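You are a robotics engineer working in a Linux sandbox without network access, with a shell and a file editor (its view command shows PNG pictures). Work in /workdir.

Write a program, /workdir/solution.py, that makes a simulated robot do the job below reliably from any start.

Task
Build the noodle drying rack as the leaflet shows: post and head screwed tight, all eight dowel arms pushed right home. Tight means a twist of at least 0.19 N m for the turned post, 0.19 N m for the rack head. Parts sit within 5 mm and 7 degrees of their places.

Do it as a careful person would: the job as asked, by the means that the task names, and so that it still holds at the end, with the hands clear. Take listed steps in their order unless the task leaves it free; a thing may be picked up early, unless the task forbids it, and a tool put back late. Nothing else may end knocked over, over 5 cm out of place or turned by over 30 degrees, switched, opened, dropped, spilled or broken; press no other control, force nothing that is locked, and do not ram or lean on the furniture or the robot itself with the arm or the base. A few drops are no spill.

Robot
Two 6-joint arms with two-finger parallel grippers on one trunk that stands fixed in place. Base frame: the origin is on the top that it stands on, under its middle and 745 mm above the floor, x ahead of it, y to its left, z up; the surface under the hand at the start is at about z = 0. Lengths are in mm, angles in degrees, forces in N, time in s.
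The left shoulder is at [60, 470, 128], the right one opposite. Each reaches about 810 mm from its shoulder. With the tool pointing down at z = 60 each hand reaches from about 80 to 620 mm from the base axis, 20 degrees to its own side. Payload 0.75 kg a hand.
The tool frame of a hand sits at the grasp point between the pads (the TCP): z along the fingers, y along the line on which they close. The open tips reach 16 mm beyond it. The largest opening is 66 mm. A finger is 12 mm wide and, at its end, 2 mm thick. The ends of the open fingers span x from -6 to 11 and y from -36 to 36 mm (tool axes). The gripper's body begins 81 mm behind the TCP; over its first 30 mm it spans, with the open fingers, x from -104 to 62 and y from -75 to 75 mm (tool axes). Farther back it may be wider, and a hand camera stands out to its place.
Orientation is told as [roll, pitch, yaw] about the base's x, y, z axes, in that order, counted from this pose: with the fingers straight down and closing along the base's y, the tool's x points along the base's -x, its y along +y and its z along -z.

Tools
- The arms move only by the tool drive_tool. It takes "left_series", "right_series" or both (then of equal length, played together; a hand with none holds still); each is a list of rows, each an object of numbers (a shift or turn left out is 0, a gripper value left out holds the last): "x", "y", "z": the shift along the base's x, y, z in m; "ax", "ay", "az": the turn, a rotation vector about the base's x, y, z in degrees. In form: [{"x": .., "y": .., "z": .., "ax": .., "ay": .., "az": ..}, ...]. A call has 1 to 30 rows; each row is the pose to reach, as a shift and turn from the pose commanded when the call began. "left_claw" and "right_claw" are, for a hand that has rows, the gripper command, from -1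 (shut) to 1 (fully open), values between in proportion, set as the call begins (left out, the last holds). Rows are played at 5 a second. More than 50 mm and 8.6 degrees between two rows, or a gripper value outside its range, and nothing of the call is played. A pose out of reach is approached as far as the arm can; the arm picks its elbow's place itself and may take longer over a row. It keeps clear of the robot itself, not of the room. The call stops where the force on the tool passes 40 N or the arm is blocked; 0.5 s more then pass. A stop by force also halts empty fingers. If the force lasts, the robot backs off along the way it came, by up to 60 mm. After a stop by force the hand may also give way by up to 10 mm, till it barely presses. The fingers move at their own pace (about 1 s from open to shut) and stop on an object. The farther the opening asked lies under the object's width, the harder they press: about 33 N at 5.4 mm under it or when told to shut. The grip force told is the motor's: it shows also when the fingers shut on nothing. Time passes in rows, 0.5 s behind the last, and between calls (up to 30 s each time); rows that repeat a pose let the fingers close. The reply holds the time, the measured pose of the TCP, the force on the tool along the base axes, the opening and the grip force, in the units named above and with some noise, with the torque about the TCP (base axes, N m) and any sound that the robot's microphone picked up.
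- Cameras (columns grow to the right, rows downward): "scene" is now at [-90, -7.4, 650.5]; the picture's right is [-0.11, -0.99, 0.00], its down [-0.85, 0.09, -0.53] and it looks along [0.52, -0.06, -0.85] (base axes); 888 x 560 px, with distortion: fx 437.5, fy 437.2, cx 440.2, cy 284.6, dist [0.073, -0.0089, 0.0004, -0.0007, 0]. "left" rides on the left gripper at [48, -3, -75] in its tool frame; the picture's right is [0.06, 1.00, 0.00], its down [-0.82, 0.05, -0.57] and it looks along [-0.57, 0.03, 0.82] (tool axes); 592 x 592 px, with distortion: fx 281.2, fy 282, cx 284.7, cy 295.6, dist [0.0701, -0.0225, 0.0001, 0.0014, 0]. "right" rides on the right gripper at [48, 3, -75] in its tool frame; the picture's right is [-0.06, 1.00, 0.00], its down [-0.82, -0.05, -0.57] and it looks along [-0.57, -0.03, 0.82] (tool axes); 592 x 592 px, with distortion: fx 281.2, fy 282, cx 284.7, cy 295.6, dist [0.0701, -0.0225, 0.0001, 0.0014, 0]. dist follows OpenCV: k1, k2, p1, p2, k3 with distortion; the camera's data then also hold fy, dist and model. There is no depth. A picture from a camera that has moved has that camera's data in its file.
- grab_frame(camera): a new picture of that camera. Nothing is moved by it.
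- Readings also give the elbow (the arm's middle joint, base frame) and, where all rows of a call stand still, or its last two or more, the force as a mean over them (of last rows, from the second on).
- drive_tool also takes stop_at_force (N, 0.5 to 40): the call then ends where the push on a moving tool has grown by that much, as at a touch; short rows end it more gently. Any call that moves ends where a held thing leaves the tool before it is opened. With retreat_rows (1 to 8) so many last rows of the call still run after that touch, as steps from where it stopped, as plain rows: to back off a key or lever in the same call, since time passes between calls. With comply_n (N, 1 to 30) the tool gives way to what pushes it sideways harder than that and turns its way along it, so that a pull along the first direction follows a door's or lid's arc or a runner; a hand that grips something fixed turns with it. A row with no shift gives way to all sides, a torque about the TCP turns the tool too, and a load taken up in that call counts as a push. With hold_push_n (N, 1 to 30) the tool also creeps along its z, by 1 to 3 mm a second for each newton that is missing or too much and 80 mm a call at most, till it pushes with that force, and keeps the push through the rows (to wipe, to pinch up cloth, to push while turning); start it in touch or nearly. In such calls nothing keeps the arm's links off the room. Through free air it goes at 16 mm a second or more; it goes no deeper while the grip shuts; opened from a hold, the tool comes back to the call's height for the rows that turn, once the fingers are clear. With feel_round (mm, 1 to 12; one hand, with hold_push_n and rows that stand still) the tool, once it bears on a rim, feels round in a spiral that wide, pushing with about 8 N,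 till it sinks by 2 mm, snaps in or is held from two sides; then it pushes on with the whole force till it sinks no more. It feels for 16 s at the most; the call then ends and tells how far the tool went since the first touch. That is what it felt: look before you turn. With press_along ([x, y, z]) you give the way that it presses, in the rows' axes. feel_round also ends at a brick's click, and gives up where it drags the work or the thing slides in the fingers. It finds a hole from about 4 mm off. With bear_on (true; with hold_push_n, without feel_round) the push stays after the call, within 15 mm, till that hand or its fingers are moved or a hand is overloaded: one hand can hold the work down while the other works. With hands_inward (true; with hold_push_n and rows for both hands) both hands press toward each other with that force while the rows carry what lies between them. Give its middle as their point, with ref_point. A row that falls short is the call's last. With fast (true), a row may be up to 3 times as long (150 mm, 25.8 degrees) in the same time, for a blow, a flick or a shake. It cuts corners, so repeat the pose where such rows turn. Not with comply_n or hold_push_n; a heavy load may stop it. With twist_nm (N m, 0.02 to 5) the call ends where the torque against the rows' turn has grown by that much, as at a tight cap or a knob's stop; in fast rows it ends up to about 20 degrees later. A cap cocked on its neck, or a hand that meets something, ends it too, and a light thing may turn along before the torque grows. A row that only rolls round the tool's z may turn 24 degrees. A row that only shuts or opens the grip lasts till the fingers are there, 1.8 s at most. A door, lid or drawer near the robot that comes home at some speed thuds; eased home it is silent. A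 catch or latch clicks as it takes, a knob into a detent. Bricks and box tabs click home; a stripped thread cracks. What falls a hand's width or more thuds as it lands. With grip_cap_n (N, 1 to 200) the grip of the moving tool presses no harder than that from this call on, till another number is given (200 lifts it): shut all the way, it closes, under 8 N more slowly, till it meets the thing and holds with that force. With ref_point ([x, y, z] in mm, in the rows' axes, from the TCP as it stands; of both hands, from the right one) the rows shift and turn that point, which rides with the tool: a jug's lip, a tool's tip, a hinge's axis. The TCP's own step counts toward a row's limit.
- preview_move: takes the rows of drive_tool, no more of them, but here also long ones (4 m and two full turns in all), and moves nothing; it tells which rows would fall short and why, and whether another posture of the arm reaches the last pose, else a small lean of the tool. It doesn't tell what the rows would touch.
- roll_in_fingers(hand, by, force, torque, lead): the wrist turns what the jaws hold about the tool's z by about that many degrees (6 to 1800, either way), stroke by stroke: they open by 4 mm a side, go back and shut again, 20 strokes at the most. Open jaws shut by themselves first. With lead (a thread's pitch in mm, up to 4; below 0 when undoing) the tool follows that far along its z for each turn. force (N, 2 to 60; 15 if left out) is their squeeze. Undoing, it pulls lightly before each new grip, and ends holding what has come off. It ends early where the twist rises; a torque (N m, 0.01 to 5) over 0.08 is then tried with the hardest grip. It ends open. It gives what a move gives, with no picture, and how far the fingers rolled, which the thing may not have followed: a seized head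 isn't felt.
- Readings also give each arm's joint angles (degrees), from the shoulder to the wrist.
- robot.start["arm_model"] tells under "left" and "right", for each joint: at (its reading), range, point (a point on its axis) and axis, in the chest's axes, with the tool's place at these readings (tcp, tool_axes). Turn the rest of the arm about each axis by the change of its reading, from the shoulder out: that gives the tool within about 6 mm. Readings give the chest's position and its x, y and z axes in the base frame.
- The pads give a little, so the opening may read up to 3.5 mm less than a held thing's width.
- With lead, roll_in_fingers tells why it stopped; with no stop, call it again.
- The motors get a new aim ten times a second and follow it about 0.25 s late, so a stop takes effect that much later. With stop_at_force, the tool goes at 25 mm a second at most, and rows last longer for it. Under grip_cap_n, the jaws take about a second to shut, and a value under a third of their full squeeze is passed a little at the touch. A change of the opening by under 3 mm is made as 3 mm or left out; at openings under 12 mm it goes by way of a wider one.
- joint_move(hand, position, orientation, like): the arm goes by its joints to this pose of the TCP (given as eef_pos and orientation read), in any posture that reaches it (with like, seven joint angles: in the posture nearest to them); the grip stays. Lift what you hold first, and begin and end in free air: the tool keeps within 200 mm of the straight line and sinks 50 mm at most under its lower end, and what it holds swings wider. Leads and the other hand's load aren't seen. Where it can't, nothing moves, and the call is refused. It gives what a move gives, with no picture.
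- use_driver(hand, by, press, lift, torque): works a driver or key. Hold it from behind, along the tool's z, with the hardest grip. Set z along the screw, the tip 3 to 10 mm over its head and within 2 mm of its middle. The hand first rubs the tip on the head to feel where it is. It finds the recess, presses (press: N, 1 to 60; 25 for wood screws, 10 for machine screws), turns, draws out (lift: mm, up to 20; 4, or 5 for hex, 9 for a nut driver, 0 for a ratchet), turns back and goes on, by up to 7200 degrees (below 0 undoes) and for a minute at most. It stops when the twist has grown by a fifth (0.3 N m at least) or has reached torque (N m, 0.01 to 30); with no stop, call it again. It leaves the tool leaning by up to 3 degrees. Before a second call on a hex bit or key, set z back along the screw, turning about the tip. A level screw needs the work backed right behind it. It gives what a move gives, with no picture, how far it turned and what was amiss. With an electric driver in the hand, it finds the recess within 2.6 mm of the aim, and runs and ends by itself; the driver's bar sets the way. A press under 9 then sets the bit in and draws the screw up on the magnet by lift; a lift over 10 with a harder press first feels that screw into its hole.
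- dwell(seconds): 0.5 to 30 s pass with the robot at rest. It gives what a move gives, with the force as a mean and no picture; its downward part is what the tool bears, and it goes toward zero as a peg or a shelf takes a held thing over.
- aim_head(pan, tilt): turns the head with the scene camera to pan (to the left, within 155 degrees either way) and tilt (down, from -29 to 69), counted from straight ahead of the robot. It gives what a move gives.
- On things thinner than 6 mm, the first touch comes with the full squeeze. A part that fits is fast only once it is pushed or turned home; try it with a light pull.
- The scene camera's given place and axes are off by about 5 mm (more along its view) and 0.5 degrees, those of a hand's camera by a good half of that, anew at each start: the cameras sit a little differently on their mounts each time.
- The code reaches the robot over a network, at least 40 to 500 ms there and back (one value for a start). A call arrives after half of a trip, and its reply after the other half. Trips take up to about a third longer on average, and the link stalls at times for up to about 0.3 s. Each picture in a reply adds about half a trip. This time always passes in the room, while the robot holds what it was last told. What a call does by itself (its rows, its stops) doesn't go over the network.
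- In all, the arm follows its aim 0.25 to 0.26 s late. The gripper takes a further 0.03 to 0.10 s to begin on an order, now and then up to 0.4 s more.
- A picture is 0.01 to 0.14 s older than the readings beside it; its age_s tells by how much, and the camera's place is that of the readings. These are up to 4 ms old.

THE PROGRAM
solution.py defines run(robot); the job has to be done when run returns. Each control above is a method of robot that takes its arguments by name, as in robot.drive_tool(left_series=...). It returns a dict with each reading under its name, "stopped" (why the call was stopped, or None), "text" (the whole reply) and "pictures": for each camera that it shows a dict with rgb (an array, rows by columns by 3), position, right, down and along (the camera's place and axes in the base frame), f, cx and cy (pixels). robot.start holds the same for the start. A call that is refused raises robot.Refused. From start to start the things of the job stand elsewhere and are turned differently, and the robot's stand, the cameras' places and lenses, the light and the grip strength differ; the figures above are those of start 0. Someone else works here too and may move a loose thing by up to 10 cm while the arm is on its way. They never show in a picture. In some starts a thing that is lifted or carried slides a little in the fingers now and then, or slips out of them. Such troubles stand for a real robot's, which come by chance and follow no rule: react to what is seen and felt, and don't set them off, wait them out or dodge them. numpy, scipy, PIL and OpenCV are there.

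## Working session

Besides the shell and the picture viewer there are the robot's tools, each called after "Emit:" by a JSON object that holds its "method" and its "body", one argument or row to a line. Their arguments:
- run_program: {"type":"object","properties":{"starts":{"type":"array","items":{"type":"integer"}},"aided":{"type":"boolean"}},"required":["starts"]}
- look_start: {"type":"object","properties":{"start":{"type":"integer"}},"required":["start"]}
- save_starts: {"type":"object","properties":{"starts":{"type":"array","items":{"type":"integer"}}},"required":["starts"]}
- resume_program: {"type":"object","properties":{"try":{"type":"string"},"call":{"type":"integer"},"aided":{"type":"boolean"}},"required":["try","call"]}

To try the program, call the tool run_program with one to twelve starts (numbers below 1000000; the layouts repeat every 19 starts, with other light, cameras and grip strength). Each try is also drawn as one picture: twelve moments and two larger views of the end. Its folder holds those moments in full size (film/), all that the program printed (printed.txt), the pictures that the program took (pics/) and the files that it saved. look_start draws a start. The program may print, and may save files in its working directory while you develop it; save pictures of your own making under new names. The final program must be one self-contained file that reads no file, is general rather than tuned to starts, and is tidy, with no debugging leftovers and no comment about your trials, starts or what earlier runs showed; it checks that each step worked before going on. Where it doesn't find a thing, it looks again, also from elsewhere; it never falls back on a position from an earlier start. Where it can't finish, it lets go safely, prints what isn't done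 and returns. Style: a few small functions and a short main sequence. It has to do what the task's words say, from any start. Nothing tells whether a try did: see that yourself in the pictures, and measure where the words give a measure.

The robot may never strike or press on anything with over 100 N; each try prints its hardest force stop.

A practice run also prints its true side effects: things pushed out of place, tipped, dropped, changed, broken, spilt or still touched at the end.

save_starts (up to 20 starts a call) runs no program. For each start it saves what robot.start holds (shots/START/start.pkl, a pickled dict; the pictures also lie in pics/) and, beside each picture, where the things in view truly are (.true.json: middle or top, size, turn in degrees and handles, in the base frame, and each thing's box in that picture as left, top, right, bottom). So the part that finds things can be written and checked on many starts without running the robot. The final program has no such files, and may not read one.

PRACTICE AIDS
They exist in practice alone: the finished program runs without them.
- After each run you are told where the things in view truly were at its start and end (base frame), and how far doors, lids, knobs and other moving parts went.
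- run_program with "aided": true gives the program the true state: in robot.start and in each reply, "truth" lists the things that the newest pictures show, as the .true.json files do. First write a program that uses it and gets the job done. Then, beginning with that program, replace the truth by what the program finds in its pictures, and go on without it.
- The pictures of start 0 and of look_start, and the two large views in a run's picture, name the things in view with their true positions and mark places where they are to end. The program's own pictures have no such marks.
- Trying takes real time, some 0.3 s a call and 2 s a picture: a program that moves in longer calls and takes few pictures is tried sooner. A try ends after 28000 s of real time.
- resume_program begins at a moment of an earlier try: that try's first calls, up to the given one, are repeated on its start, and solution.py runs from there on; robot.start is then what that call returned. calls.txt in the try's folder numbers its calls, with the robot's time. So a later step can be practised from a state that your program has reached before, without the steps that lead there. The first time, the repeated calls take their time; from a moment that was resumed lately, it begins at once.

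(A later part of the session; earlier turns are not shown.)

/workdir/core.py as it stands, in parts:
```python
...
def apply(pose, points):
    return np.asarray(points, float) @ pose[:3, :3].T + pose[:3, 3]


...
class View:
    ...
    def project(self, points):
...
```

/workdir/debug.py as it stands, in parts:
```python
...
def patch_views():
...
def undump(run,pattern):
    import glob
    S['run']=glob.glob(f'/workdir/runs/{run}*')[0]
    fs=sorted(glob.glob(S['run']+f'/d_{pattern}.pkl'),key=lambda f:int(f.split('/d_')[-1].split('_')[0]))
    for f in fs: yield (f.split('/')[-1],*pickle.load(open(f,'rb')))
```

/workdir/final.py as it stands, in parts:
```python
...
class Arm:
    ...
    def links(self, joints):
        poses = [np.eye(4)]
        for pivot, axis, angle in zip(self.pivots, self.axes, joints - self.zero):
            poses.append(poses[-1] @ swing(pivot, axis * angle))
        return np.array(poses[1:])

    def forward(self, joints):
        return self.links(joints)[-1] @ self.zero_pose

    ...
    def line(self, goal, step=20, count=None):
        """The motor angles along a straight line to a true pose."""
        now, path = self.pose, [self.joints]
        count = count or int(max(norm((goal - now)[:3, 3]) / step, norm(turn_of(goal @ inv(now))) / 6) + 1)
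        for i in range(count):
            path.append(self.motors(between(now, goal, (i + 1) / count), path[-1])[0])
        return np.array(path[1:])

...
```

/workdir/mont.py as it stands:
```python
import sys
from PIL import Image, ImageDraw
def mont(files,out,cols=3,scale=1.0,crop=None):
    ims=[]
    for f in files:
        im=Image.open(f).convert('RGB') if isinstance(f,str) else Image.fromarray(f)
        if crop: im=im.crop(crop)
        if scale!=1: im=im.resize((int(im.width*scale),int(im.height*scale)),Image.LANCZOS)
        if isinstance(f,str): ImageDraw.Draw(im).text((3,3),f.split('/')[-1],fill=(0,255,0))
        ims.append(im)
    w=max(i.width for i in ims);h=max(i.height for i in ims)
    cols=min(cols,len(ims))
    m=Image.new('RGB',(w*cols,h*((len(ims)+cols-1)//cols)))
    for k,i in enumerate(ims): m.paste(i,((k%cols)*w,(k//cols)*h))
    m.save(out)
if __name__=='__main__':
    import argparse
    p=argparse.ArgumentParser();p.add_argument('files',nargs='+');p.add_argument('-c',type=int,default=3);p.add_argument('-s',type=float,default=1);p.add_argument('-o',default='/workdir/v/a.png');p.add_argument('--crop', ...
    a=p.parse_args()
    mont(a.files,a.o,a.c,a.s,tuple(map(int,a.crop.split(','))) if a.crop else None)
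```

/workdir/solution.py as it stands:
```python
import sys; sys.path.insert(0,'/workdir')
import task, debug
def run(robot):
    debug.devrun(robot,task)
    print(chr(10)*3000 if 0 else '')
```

View /workdir/runs/033_start1/film.png

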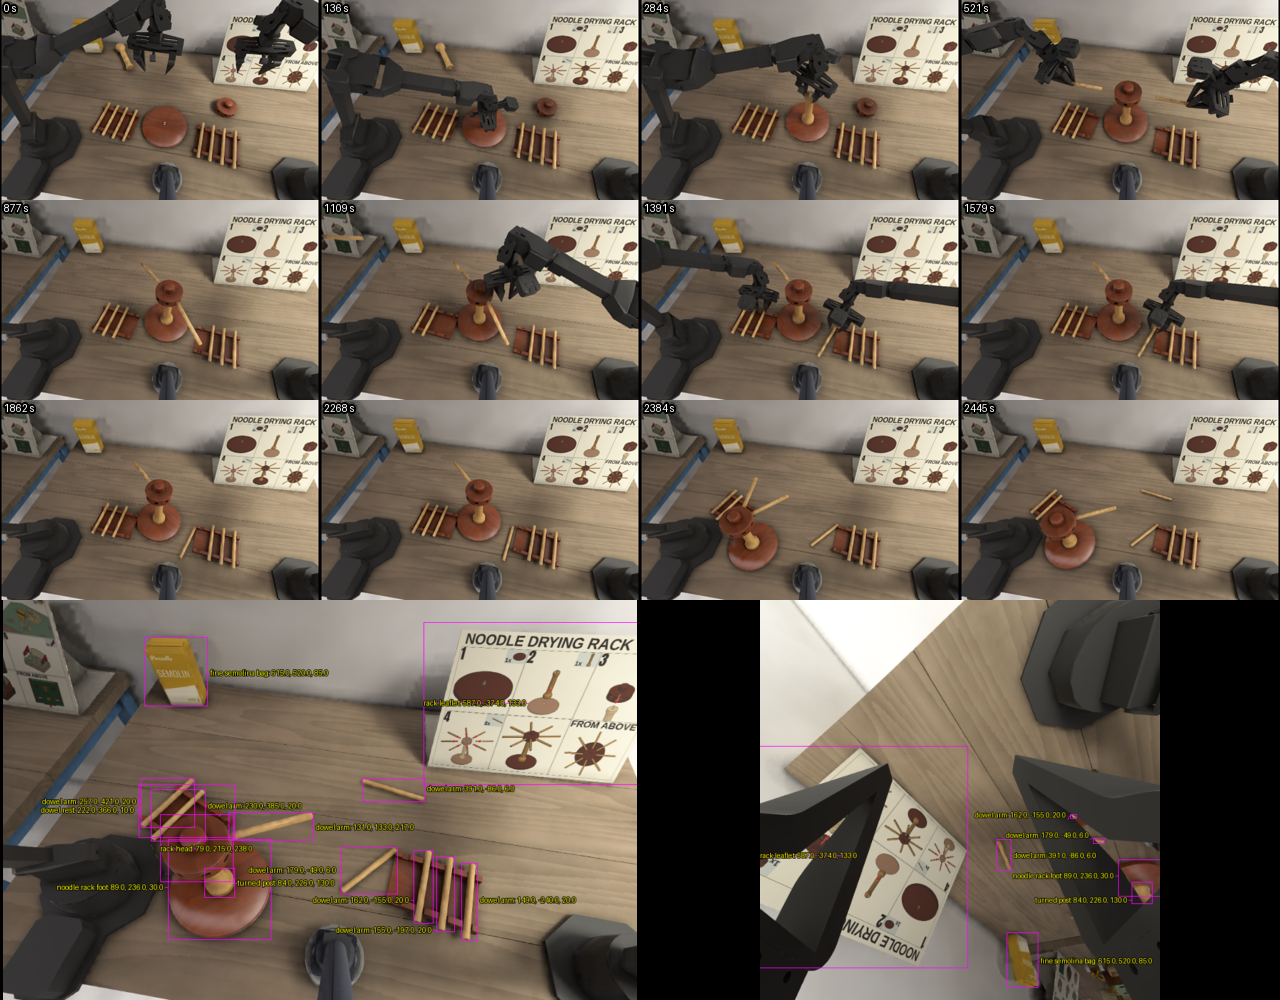

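```bash
cd /workdir; grep -v "push -\|guided\|yaw .*\[\]\|settle" runs/033_start9/printed.txt | cut -c1-190 | sed -n '/^\[503\]/,/^\[760\]/p' | head -110
```

```text
[503]   hover right head 45 0.67 [214.3 -69.1 228.8] [-0.1 -0.2  0.2]
[508]   carry [-0.1 -0.1 -2.9] 31.1
[509]   carry [ 1.  -1.7 -2.9] 31.1
[510]   carry [ 1.5 -1.1 -0.1] 31.1
== step 4 call 512 t 863.8 cpu 36
[516]   rack [215.6 -69.9  -0. ] 0.53 0.39 0.8 [215.4 -69.6  25.8] [215.6 -69.6 200.4]
[516]     yaw 0.05 0 1.81 0.41 [215.6 -69.7 200.4] [(0, 0.95), (3, 1.0), (4, 0.73), (7, 0.96)]
[517]      T noodle rack foot [218, -66, 20] yaw 72 tilt 0 [0, 40] 
[517]      T dowel arm [120, -66, 214] yaw 0 tilt 15 [203, 225] r 98.0 az 180
[517]      T dowel arm [316, -66, 214] yaw -180 tilt 15 [203, 225] r 98.0 az 0
[517]      T turned post [218, -66, 121] yaw 69 tilt 0 [26, 215] 
[517]      T rack head [218, -66, 229] yaw -90 tilt 0 [201, 256] 
[526]   inspected [(0, 0.5), (135, 0.2), (-180, -0.0), (-45, 0.5)]
[526]   dowels left [([253.0, 185.0], np.float64(0.98)), ([273.0, 223.0], np.float64(0.93))]
[530]   hover left dowel 80 0.99 [252.3 185.2  20.7] [-1.1  0.6  0.7]
[532]   hover left dowel 28 0.98 [252.2 185.2  20.1] [-0.1  0.  -0.7]
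[537]   ! stopped in row 1 (left hand): the held thing left the tool; the commanded pose is now the measured one
Trouble: the dowel slipped out of the left hand
== step 4 call 541 t 919.5 cpu 38
[542]   rack [215.7 -69.9  -0. ] 0.54 0.4 0.78 [215.4 -69.6  25.7] [215.7 -69.6 200.3]
[542]     yaw 0.04 0 1.81 0.4 [215.6 -69.7 200.3] [(0, 0.95), (3, 0.98), (4, 0.74), (7, 0.96)]
[543]      T dowel arm [277, 228, 20] yaw -29 tilt 15 [13, 27] 
[543]      T dowel arm [235, 189, 22] yaw -77 tilt 169 [5, 38] 
[543]      T dowel rest [244, 171, 10] yaw -119 tilt 0 [0, 20] 
[552]   inspected [(0, 0.7), (135, 0.2), (180, 0.1), (-45, 0.6)]
[552]   dowels left [([233.0, 188.0], np.float64(0.94)), ([274.0, 224.0], np.float64(0.9))]
[556]   hover left dowel 80 0.76 [232.9 184.4  20.2] [-0.4 -3.6  0.2]
[558]   hover left dowel 28 0.68 [233.1 184.3  20.1] [ 0.2 -0.1 -0.1]
[568]   dowels right [([240.0, -417.0], np.float64(0.86)), ([254.0, -458.0], np.float64(0.71))]
[572]   hover right dowel 80 0.98 [ 239.7 -415.6   19.9] [-0.2  1.3 -0.1]
[573]      T dowel arm [282, 229, 20] yaw -30 tilt 15 [12, 27] 
[573]      T dowel arm [283, 544, 325] yaw -60 tilt 167 [302, 347] r 613.5 az 84
[574]   hover right dowel 28 0.99 [ 239.4 -416.    20.3] [-0.4 -0.4  0.3]
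[586]   sight left [ 0.2 -0.2 -7.7  0.2  2.6  1.4] [ 0.6 -0.6  0.3  0.1  0.1 -0. ] 0.65 0.06 rack 0.57 0.79 [215.5 -69.7 200.4] origin [212.8  22.4 219.9]
[586]   sight right [ 1.1  0.8 -0.7 -0.3 -1.4  0. ] [-0.2  0.6  0.6 -0.1 -0.   0.1] 0.66 0.49 rack 0.81 0.79 [215.5 -69.7 200.4] origin [ 214.4 -161.1  218.7]
[587]      T dowel arm [220, 88, 219] yaw -89 tilt 174 [205, 233] r 154.0 az 89
[587]      T dowel arm [218, -220, 216] yaw 90 tilt 13 [207, 224] r 154.0 az -90
[587]      T dowel rest [249, 172, 10] yaw -120 tilt 0 [0, 20] 
[587]      T dowel rest [237, -392, 10] yaw -72 tilt 0 [0, 20] 
[600]   pushed [-15.2, -23.2] [223.2 -75.6 200.3]
[601]      T noodle rack foot [226, -73, 20] yaw 75 tilt 0 [0, 40] 
[601]      T dowel arm [223, 46, 221] yaw -87 tilt 163 [197, 245] r 119.0 az 91
[601]      T dowel arm [154, -6, 214] yaw -42 tilt 15 [203, 225] r 98.4 az 137
[601]      T dowel arm [128, -77, 214] yaw 2 tilt 15 [203, 225] r 98.1 az -178
[601]      T dowel arm [324, -67, 214] yaw -177 tilt 15 [203, 225] r 98.2 az 4
[601]      T dowel arm [299, -139, 214] yaw 137 tilt 15 [203, 225] r 98.4 az -42
[601]      T dowel arm [232, -192, 217] yaw 93 tilt 16 [208, 226] r 119.2 az -87
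[601]      T turned post [226, -73, 121] yaw 72 tilt 0 [26, 215] 
[601]      T rack head [226, -73, 229] yaw -87 tilt 0 [201, 256] 
[603]   ~ heard: thud
== step 4 call 605 t 1016.8 cpu 42
[612]   rack [223.5 -75.9  -0. ] 0.5 0.44 0.83 [223.2 -76.   25.7] [223.5 -75.9 200.4]
[612]     yaw 2.58 2 1.89 0.49 [223.6 -75.9 200.4] [(0, 0.93), (3, 0.87), (4, 0.78), (7, 0.91)]
[613]      T dowel arm [211, 57, 22] yaw -84 tilt 104 [4, 40] 
[613]      T dowel arm [236, -204, 19] yaw 93 tilt 19 [-2, 40] 
[622]   inspected [(3, 0.5), (138, 0.2), (-177, 0.3), (-42, 0.6)]
[622]   dowels left [([280.0, 225.0], np.float64(1.0))]
[626]   hover left dowel 80 0.97 [279.2 225.3  20.7] [-0.3  0.5  0.7]
[628]   hover left dowel 28 0.93 [278.9 225.3  20.1] [-0.2  0.  -0.6]
[637]   dowels right [([233.0, -199.0], np.float64(0.9)), ([255.0, -456.0], np.float64(0.72))]
[641]   hover right dowel 80 0.95 [ 232.4 -198.8   20.1] [-0.3  0.6  0.1]
[642]      T dowel arm [285, 544, 318] yaw -60 tilt 17 [299, 337] r 619.8 az 85
[642]      T dowel rest [249, 174, 10] yaw -120 tilt 0 [0, 20] 
[643]   hover right dowel 28 0.62 [ 232.3 -195.4   21.3] [-0.1  3.4  1.2]
[658]   sight left [ -1.9  -1.4 -10.    0.4  10.1  -0.8] [ 0.2 -2.   0.7  0.   0.1  0.2] 0.68 0.31 rack 0.0 0.0 [226.5 -78.9 200.4] origin [218.   15.1 209.9]
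[658]   sight right [ 4.8 -0.4  3.1  0.2 -7.7  2.1] [0.2 0.4 1.1 0.  0.1 0.1] 0.19 0.57 rack 0.0 0.0 [226.5 -78.9 200.4] origin [ 234.  -168.4  225.2]
Trouble: the dowel does not sit in the hand as it should
[659]      T noodle rack foot [230, -180, 169] yaw 74 tilt 20 [110, 228] 
[659]      T dowel arm [285, 228, 218] yaw -31 tilt 16 [202, 234] r 342.9 az 80
[659]      T dowel arm [209, 57, 10] yaw -86 tilt 103 [-1, 21] 
[659]      T dowel arm [155, -52, 328] yaw -40 tilt 34 [299, 358] r 92.5 az 141
[659]      T dowel arm [129, -116, 351] yaw 1 tilt 6 [339, 362] r 98.2 az -176
[659]      T dowel arm [325, -106, 350] yaw -175 tilt 7 [338, 362] r 98.1 az 2
[659]      T dowel arm [300, -176, 375] yaw 139 tilt 11 [355, 395] r 98.4 az -42
[659]      T dowel arm [237, -249, 216] yaw 93 tilt 20 [193, 239] r 139.4 az -86
[659]      T turned post [229, -146, 264] yaw 71 tilt 20 [163, 364] 
[659]      T rack head [227, -110, 366] yaw -87 tilt 20 [324, 407] 
== step 4 call 678 t 1145.9 cpu 47
[680]      T noodle rack foot [321, -472, 275] yaw 43 tilt 14 [228, 323] 
[680]      T dowel arm [287, 228, 20] yaw -31 tilt 15 [12, 27] 
[680]      T dowel arm [202, 86, 11] yaw -86 tilt 102 [-1, 23] 
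[680]      T dowel arm [314, -339, 447] yaw -73 tilt 28 [423, 471] 
[680]      T dowel arm [257, -383, 463] yaw -30 tilt 4 [452, 474] 
[680]      T dowel arm [168, -255, 6] yaw 138 tilt 138 [-3, 14] 
[680]      T turned post [332, -451, 373] yaw 41 tilt 14 [273, 473] 
[683]      T noodle rack foot [315, -481, 277] yaw 43 tilt 17 [223, 330] 
[683]      T dowel arm [314, -339, 442] yaw -73 tilt 31 [415, 469] 
[683]      T turned post [329, -455, 373] yaw 41 tilt 17 [273, 473] 
[686]      T noodle rack foot [316, -476, 277] yaw 43 tilt 15 [227, 328] 
[686]      T turned post [329, -453, 374] yaw 41 tilt 15 [274, 474] 
[690]      T noodle rack foot [306, -502, 281] yaw 42 tilt 24 [213, 349] 
[690]      T dowel arm [311, -342, 428] yaw -72 tilt 37 [393, 462] 
[690]      T dowel arm [255, -382, 455] yaw -30 tilt 10 [442, 468] 
[690]      T turned post [324, -465, 373] yaw 39 tilt 24 [273, 473] 
[692]   ~ heard: thud, thud, thud
[693]   ~ heard: thud, thud
[695]      T noodle rack foot [340, -316, 20] yaw -24 tilt 0 [0, 40] 
[695]      T dowel arm [19, -74, 6] yaw -118 tilt 105 [-2, 13] 
[695]      T dowel arm [411, -153, 6] yaw -94 tilt 8 [-1, 13] 
[695]      T dowel arm [397, -425, 6] yaw 48 tilt 85 [0, 13] 
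[695]      T dowel arm [124, -272, 6] yaw 140 tilt 76 [-1, 13] 
[695]      T dowel arm [244, -460, 20] yaw 32 tilt 0 [14, 26] 
[695]      T turned post [340, -316, 121] yaw -26 tilt 0 [26, 215] 
[695]      T rack head [340, -316, 229] yaw 175 tilt 0 [201, 256] 
[695]      T dowel rest [212, -403, 10] yaw -58 tilt 0 [0, 20] 
[695]      T rack leaflet [603, -515, 133] yaw -90 tilt 0 [0, 265] 
[696]   rack [ 345.5 -323.     0. ] 0.02 0.03 0.05 [ 345.5 -323.1   28. ] [ 345.5 -323.1  204. ]
Trouble: the head is not to be seen on the post
== step 4 call 696 t 1180.1 cpu 47
[697]   rack [ 336.7 -320.1   -0. ] 0.6 0.68 0.92 [ 336.7 -319.8   25.4] [ 336.9 -319.7  200.9]
```

```bash
cd /workdir; grep  "Trouble\|  ! \|  ~\|calibr\|carry\|spot\|stroke 6\|dowels \|inspected" runs/033_start15/printed.txt | cut -c1-190
```

```text
[53]   calibrated 11 [93. 73. 87. 84. 96. 79. 87. 91. 82. 91. 97. 86. 78. 90. 90.] [ 0.4  0.6  1.9  0.1 -0.1  0.3] [ 0.6 -0.1  0.   1.7 -2.8 -1.9  0.3  1.2  0.6] [-2.2  0.2 -0.   3.3  2.9 -3
[54]   spot [214.  20.   0.] [1.] -55.22
[66]   carry [ -0.8   2.1 -17. ] 7.0
[70]   carry [ 1.9  2.7 -4.2] 7.0
[71]   carry [1.5 2.3 0.3] 7.0
[153]   ! stopped in row 7 (left hand): the torque grew by the amount asked; the commanded pose is now the measured one
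[166]   stroke 6 [211.   32.8 198.2] True 0.51 111 [25. 36. 38. 39. 37. 44. 51.]
[257]   ! stopped in row 7 (left hand): the torque grew by the amount asked; the commanded pose is now the measured one
[273]   stroke 6 [217.2  34.9 250.9] True 0.76 98 [37. 36. 26. 20.  5. 29. 41. 39. 50. 76.]
[290]   carry [-0.4  0.5 -2.4] 30.4
[291]   carry [ 1.2  1.  -2.8] 30.4
[292]   carry [1.3 1.  0.1] 30.4
[298]   dowels left [([194.0, 147.0], np.float64(0.98)), ([195.0, 192.0], np.float64(0.98)), ([198.0, 235.0], np.float64(0.97)), ([200.0, 277.0], np.float64(0.95))]
[315]   dowels right [([304.0, -147.0], np.float64(0.92)), ([299.0, -189.0], np.float64(0.96)), ([293.0, -232.0], np.float64(0.93)), ([289.0, -275.0], np.float64(0.84))]
[371]   inspected [(90, 0.9), (-90, 0.8)]
[381]   carry [-1.6  1.9 -0.6] 31.0
[382]   carry [-1.   0.5 -1.6] 31.0
[383]   carry [-1.3  0.5  0. ] 31.0
[399]   inspected [(135, 1.2), (-45, 1.3)]
[399]   dowels left [([198.0, 233.0], np.float64(0.98)), ([200.0, 276.0], np.float64(0.97))]
[414]   dowels right [([298.0, -191.0], np.float64(0.94)), ([293.0, -234.0], np.float64(0.89)), ([287.0, -276.0], np.float64(0.89))]
[473]   inspected [(90, 1.2), (135, 1.1), (-90, 1.7), (-45, 1.2)]
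Trouble: the head is not where it was
[492]   inspected [(90, 1.3), (135, 1.2), (-90, 1.6), (-45, 1.1)]
[502]   carry [-1.   1.8 -2.1] 30.4
[503]   carry [-0.9  0.9 -2.6] 30.4
[504]   carry [-0.7  0.2  0.3] 30.4
[520]   inspected [(131, 0.6), (176, 0.7), (-49, 1.2), (-4, 1.0)]
[520]   dowels left [([200.0, 278.0], np.float64(0.97))]
[535]   dowels right [([294.0, -234.0], np.float64(0.89)), ([288.0, -276.0], np.float64(0.86))]
[591]   inspected [(86, 1.7), (131, 0.5), (176, 0.5), (-94, 0.5), (-49, 1.3), (-4, 1.2)]
[601]   carry [ 0.2  1.1 -2.5] 31.0
[602]   carry [-0.9  0.7 -2.4] 31.0
[603]   carry [-0.8  0.8  0.5] 31.0
[636]   inspected [(39, 1.3), (129, 1.9), (174, 1.1), (-141, 1.5), (-51, 1.2), (-6, 1.1)]
[641]   dowels left [([195.0, 191.0], np.float64(0.99))]
[644]   ! stopped in row 6 (left hand): the force on the tool passed its limit at 49 N (the readings are from after the stop); the commanded pose is now the mea
Trouble: a move was stopped: stopped in row 6 (left hand): the force on the tool passed its limit at 49 N (the readings are from after the stop); the commanded pose is now the measured one
[676]   inspected [(-2, 1.0), (43, 0.9), (133, 2.1), (178, 0.7), (-137, 1.5), (-47, 1.2)]
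[681]   dowels left [([195.0, 191.0], np.float64(1.0))]
[684]   ! stopped in row 6 (left hand): the force on the tool passed its limit at 47 N (the readings are from after the stop); the commanded pose is now the mea
Trouble: a move was stopped: stopped in row 6 (left hand): the force on the tool passed its limit at 47 N (the readings are from after the stop); the commanded pose is now the measured one
[699]   inspected [(5, 1.1), (50, 1.2), (140, 2.1), (-175, 0.9), (-130, 2.1), (-40, 1.1)]
[699]   dowels left [([197.0, 192.0], np.float64(0.98))]
[715]   dowels right [([288.0, -277.0], np.float64(0.88))]
[772]   inspected [(5, 1.1), (50, 0.8), (95, 0.8), (140, 2.0), (-175, 0.6), (-130, 1.5), (-85, 0.8), (-40, 1.2)]
```

```bash
cd /workdir; ls -la --time-style=full-iso runs/033_*/calls.txt runs/033_*/solution.py | cut -c30-; cat > t4.py <<'F'
from t_c import *
import debug; debug.patch_views()
ims=[]
for name,views,rack in debug.undump('033_start15','*_sight'):
    v=views[0]
    if len(ims)>=4: break
    print(name)
    for w in views[1:]:
        arm=w.arm; T=w.tool
        L=arm.links(w.joints); piv=[apply(inv(arm.forward(w.joints))@l,p).round() for l,p in zip(L,arm.pivots)]; print(arm.name,piv)
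        c=v.project(apply(T,[0,0,-110])); box=(int(c[0]-150),int(c[1]-120),int(c[0]+150),int(c[1]+120))
        im=Image.fromarray((255*(v.rgb/255)**0.55).astype(np.uint8)).crop(box).resize((900,720),Image.BICUBIC); d=ImageDraw.Draw(im)
        P=lambda p:tuple((v.project(apply(T,p))+.5-box[:2])*3)
        for z in(-81,-111):
            q=[[-104,-75,z],[62,-75,z],[62,75,z],[-104,75,z],[-104,-75,z]]
            for a,b in zip(q,q[1:]): d.line([P(a),P(b)],fill=(0,255,0) if z==-81 else (0,160,255))
        d.line([P([0,0,0]),P([0,0,-250])],fill=(255,0,0))
        for z in range(0,-251,-50): d.text(P([0,0,z]),str(z),fill=(255,255,0))
        d.text(P([48,0,-75]),'cam',fill=(255,0,255)); d.text(P([-104,0,-81]),'-x',fill=(255,0,255))
        if name not in('d_103_sight.pkl',) and (len(views)>2 or len(ims)==0 or (len(ims)==1 and arm.name=='right')): ims.append(np.array(im))
mont(ims[:4],'v/a.png',2)
F
python t4.py
```

```text
6 1970-01-01 00:00:00.000000000 +0000 runs/033_start1/calls.txt
3 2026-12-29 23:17:23.115601487 +0000 runs/033_start1/solution.py
0 1970-01-01 00:00:00.000000000 +0000 runs/033_start15/calls.txt
3 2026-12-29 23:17:22.908518999 +0000 runs/033_start15/solution.py
3 1970-01-01 00:00:00.000000000 +0000 runs/033_start9/calls.txt
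3 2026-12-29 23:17:23.345050413 +0000 runs/033_start9/solution.py
d_97_sight.pkl
left [array([-108.,  241., -402.]), array([ -60.,  242., -403.]), array([ 223.,  153., -330.]), array([  74.,   51., -243.]), array([  -0.,   -0., -200.]), array([ -0.,  -0., -95.])]
d_106_sight.pkl
left [array([ -75.,  244., -403.]), array([ -27.,  245., -403.]), array([ 243.,  136., -310.]), array([  81.,   45., -236.]), array([  -0.,   -0., -200.]), array([ -0.,  -0., -95.])]
d_190_sight.pkl
right [array([532., 217., -26.]), array([511., 215., -70.]), array([ 268.,  131., -235.]), array([  89.,   44., -211.]), array([  -0.,    0., -200.]), array([ -0.,   0., -95.])]
d_198_sight.pkl
right [array([513., 219., -66.]), array([ 491.,  217., -109.]), array([ 253.,  138., -284.]), array([  84.,   46., -228.]), array([  -0.,    0., -200.]), array([ -0.,   0., -95.])]
d_334_sight.pkl
left [array([ 287., -140.,   40.]), array([ 270., -141.,   -5.]), array([ 209., -190., -300.]), array([  70.,  -63., -233.]), array([  -0.,   -0., -200.]), array([ -0.,  -0., -95.])]
right [array([339., 169.,  -6.]), array([319., 167., -50.]), array([ 210.,  166., -336.]), array([  70.,   55., -245.]), array([  -0.,    0., -200.]), array([ -0.,   0., -95.])]
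```

View /workdir/v/a.png

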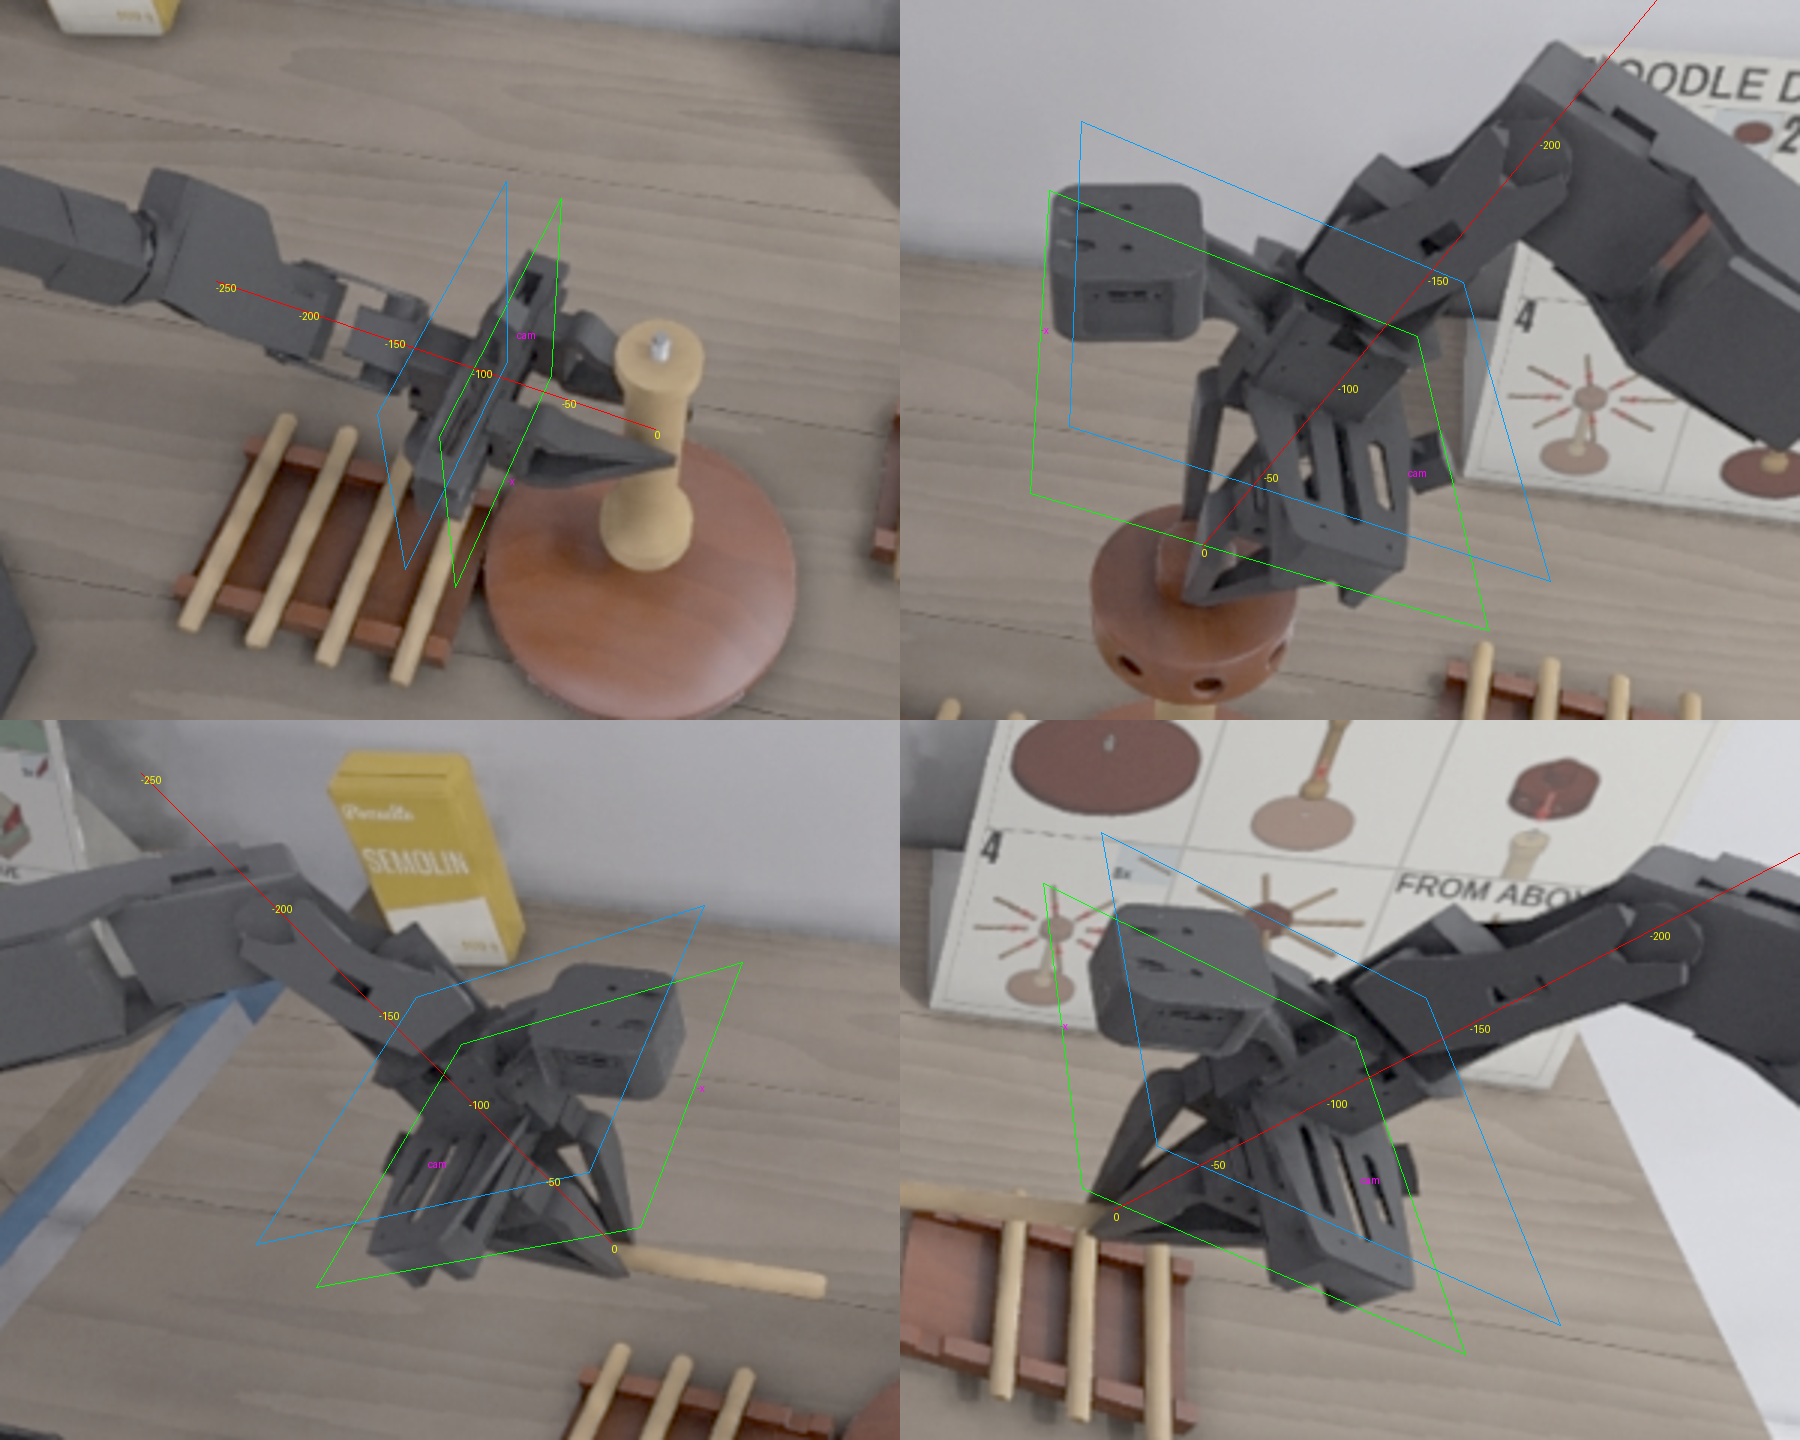

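```bash
cd /workdir; sed -n '308,318p;533,539p' runs/033_start9/calls.txt | cut -c1-200; cat > x3.py <<'F'
import numpy as np
def run(robot):
    def show(r,tag):
        print(tag,'t',r['time_s'],r['right_eef_pos'],'w',r['right_width'],'F',r['right_grip_force'],r['stopped'] and r['stopped'][:70],[l for l in r['text'].split('\n') if 'heard' in l])
    def truth():
        robot.grab_frame(camera='right'); T=robot.dwell(seconds=0.5)['truth']
        print('     ',[(t['centre'],t['yaw'],t['foot_top_z']) for t in T if t['name']=='dowel arm' and abs(t['centre'][1]+332)<25])
    show(robot.start,'start'); truth()
    for i in range(12):
        r=robot.drive_tool(right_series=[dict(z=0.005),dict(z=0.01)]); show(r,i); truth()
F
cat > solution.py <<'F'
import sys; sys.path.insert(0,'/workdir')
from x3 import run
F
```

```text
308 529.5 s drive_tool
309 529.8 s grab_frame
310 531.3 s drive_tool
311 531.5 s grab_frame
312 532.6 s drive_tool
313 533.7 s drive_tool
314 535.1 s drive_tool
315 537.1 s drive_tool
316 542.1 s drive_tool
317 543.0 s joint_move
318 545.8 s drive_tool
533 905.6 s drive_tool
534 906.8 s drive_tool
535 908.1 s drive_tool
536 909.8 s drive_tool
537 911.2 s drive_tool
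538 912.5 s drive_tool
539 914.5 s drive_tool
```

Emit:
{"method": "resume_program", "body": {
  "try": "033_start9",
  "call": 314,
  "aided": true
}}

```text
start 9: the program ran to its end; ended at 569 s after 38 calls; force stops 0; side effects: nr arm is still touched; nr arm is still touched; picture: runs/034_start9/film.png
truly, at the start (base frame, mm): noodle rack foot middle [321.0, -138.0, 20.0], turned 1.0 degrees; dowel arm middle [274.0, 224.0, 20.0], turned -29.0 degrees; dowel arm middle [253.0, 186.0, 20.0], turned -29.0 degrees; dowel arm middle [233.0, 149.0, 20.0], turned -29.0 degrees; dowel arm middle [211.0, 109.0, 20.0], turned -29.0 degrees; dowel arm middle [217.0, -332.0, 20.0], turned 18.0 degrees; dowel arm middle [231.0, -373.0, 20.0], turned 18.0 degrees; dowel arm middle [244.0, -413.0, 20.0], turned 18.0 degrees; dowel arm middle [258.0, -454.0, 20.0], turned 18.0 degrees; turned post middle [565.0, 297.0, 23.0], turned 62.0 degrees; rack head middle [393.0, -388.0, 28.0], turned 179.0 degrees; fine semolina bag middle [615.0, 420.0, 85.0], turned -80.0 degrees; dowel rest middle [238.0, -394.0, 10.0], turned -72.0 degrees; rack leaflet middle [591.0, -514.0, 133.0], turned -88.0 degrees; dowel rest middle [243.0, 167.0, 10.0], turned -119.0 degrees
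truly, at the end (base frame, mm): noodle rack foot middle [215.0, -66.0, 20.0], turned -18.0 degrees; dowel arm middle [275.0, 225.0, 20.0], turned -29.0 degrees; dowel arm middle [254.0, 187.0, 20.0], turned -29.0 degrees; dowel arm middle [233.0, 150.0, 20.0], turned -29.0 degrees; dowel arm middle [214.0, -334.0, 133.0], turned 19.0 degrees; dowel arm middle [231.0, -372.0, 20.0], turned 18.0 degrees; dowel arm middle [244.0, -413.0, 20.0], turned 18.0 degrees; dowel arm middle [258.0, -454.0, 20.0], turned 18.0 degrees; turned post middle [215.0, -66.0, 121.0], turned -21.0 degrees; rack head middle [215.0, -66.0, 229.0], turned -180.0 degrees; dowel rest middle [238.0, -394.0, 10.0], turned -72.0 degrees; rack leaflet middle [591.0, -514.0, 133.0], turned -88.0 degrees; fine semolina bag middle [615.0, 420.0, 85.0], turned -80.0 degrees
start t 535.1 [191.1, -335.8, 30.0] w 10.6 F 31.1 None []
      [([217.0, -332.0, 20.0], 18.0, [13.0, 27.0])]
0 t 537.7 [187.9, -340.1, 34.4] w 11.6 F 0.8 None []
      [([214.0, -335.0, 23.0], 19.0, [13.0, 34.0])]
1 t 540.4 [188.0, -339.8, 44.3] w 10.4 F 30.7 None []
      [([214.0, -335.0, 34.0], 19.0, [23.0, 44.0])]
2 t 543.1 [188.0, -339.7, 53.6] w 10.4 F 30.5 None []
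      [([214.0, -335.0, 43.0], 19.0, [32.0, 53.0])]
3 t 545.9 [188.2, -339.2, 63.6] w 10.4 F 31.2 None []
      [([214.0, -335.0, 53.0], 19.0, [42.0, 63.0])]
4 t 548.6 [188.6, -338.9, 73.8] w 10.4 F 31.2 None []
      [([214.0, -334.0, 63.0], 19.0, [52.0, 74.0])]
5 t 551.3 [188.9, -338.8, 83.6] w 10.4 F 31.1 None []
      [([214.0, -334.0, 73.0], 19.0, [62.0, 84.0])]
6 t 554.0 [188.6, -339.1, 93.1] w 10.4 F 31.1 None []
      [([214.0, -335.0, 83.0], 19.0, [72.0, 93.0])]
7 t 556.7 [188.8, -339.0, 103.4] w 10.4 F 30.3 None []
      [([214.0, -335.0, 93.0], 19.0, [82.0, 104.0])]
8 t 559.4 [189.1, -338.8, 113.4] w 10.4 F 31.3 None []
      [([214.0, -334.0, 103.0], 19.0, [92.0, 114.0])]
9 t 562.1 [189.8, -338.3, 123.5] w 10.4 F 31.0 None []
      [([214.0, -334.0, 113.0], 19.0, [102.0, 124.0])]
10 t 564.8 [189.8, -338.2, 133.4] w 10.4 F 31.1 None []
      [([215.0, -334.0, 123.0], 19.0, [112.0, 134.0])]
11 t 567.5 [190.2, -338.0, 143.0] w 10.4 F 30.7 None []
      [([214.0, -334.0, 133.0], 19.0, [122.0, 144.0])]
```

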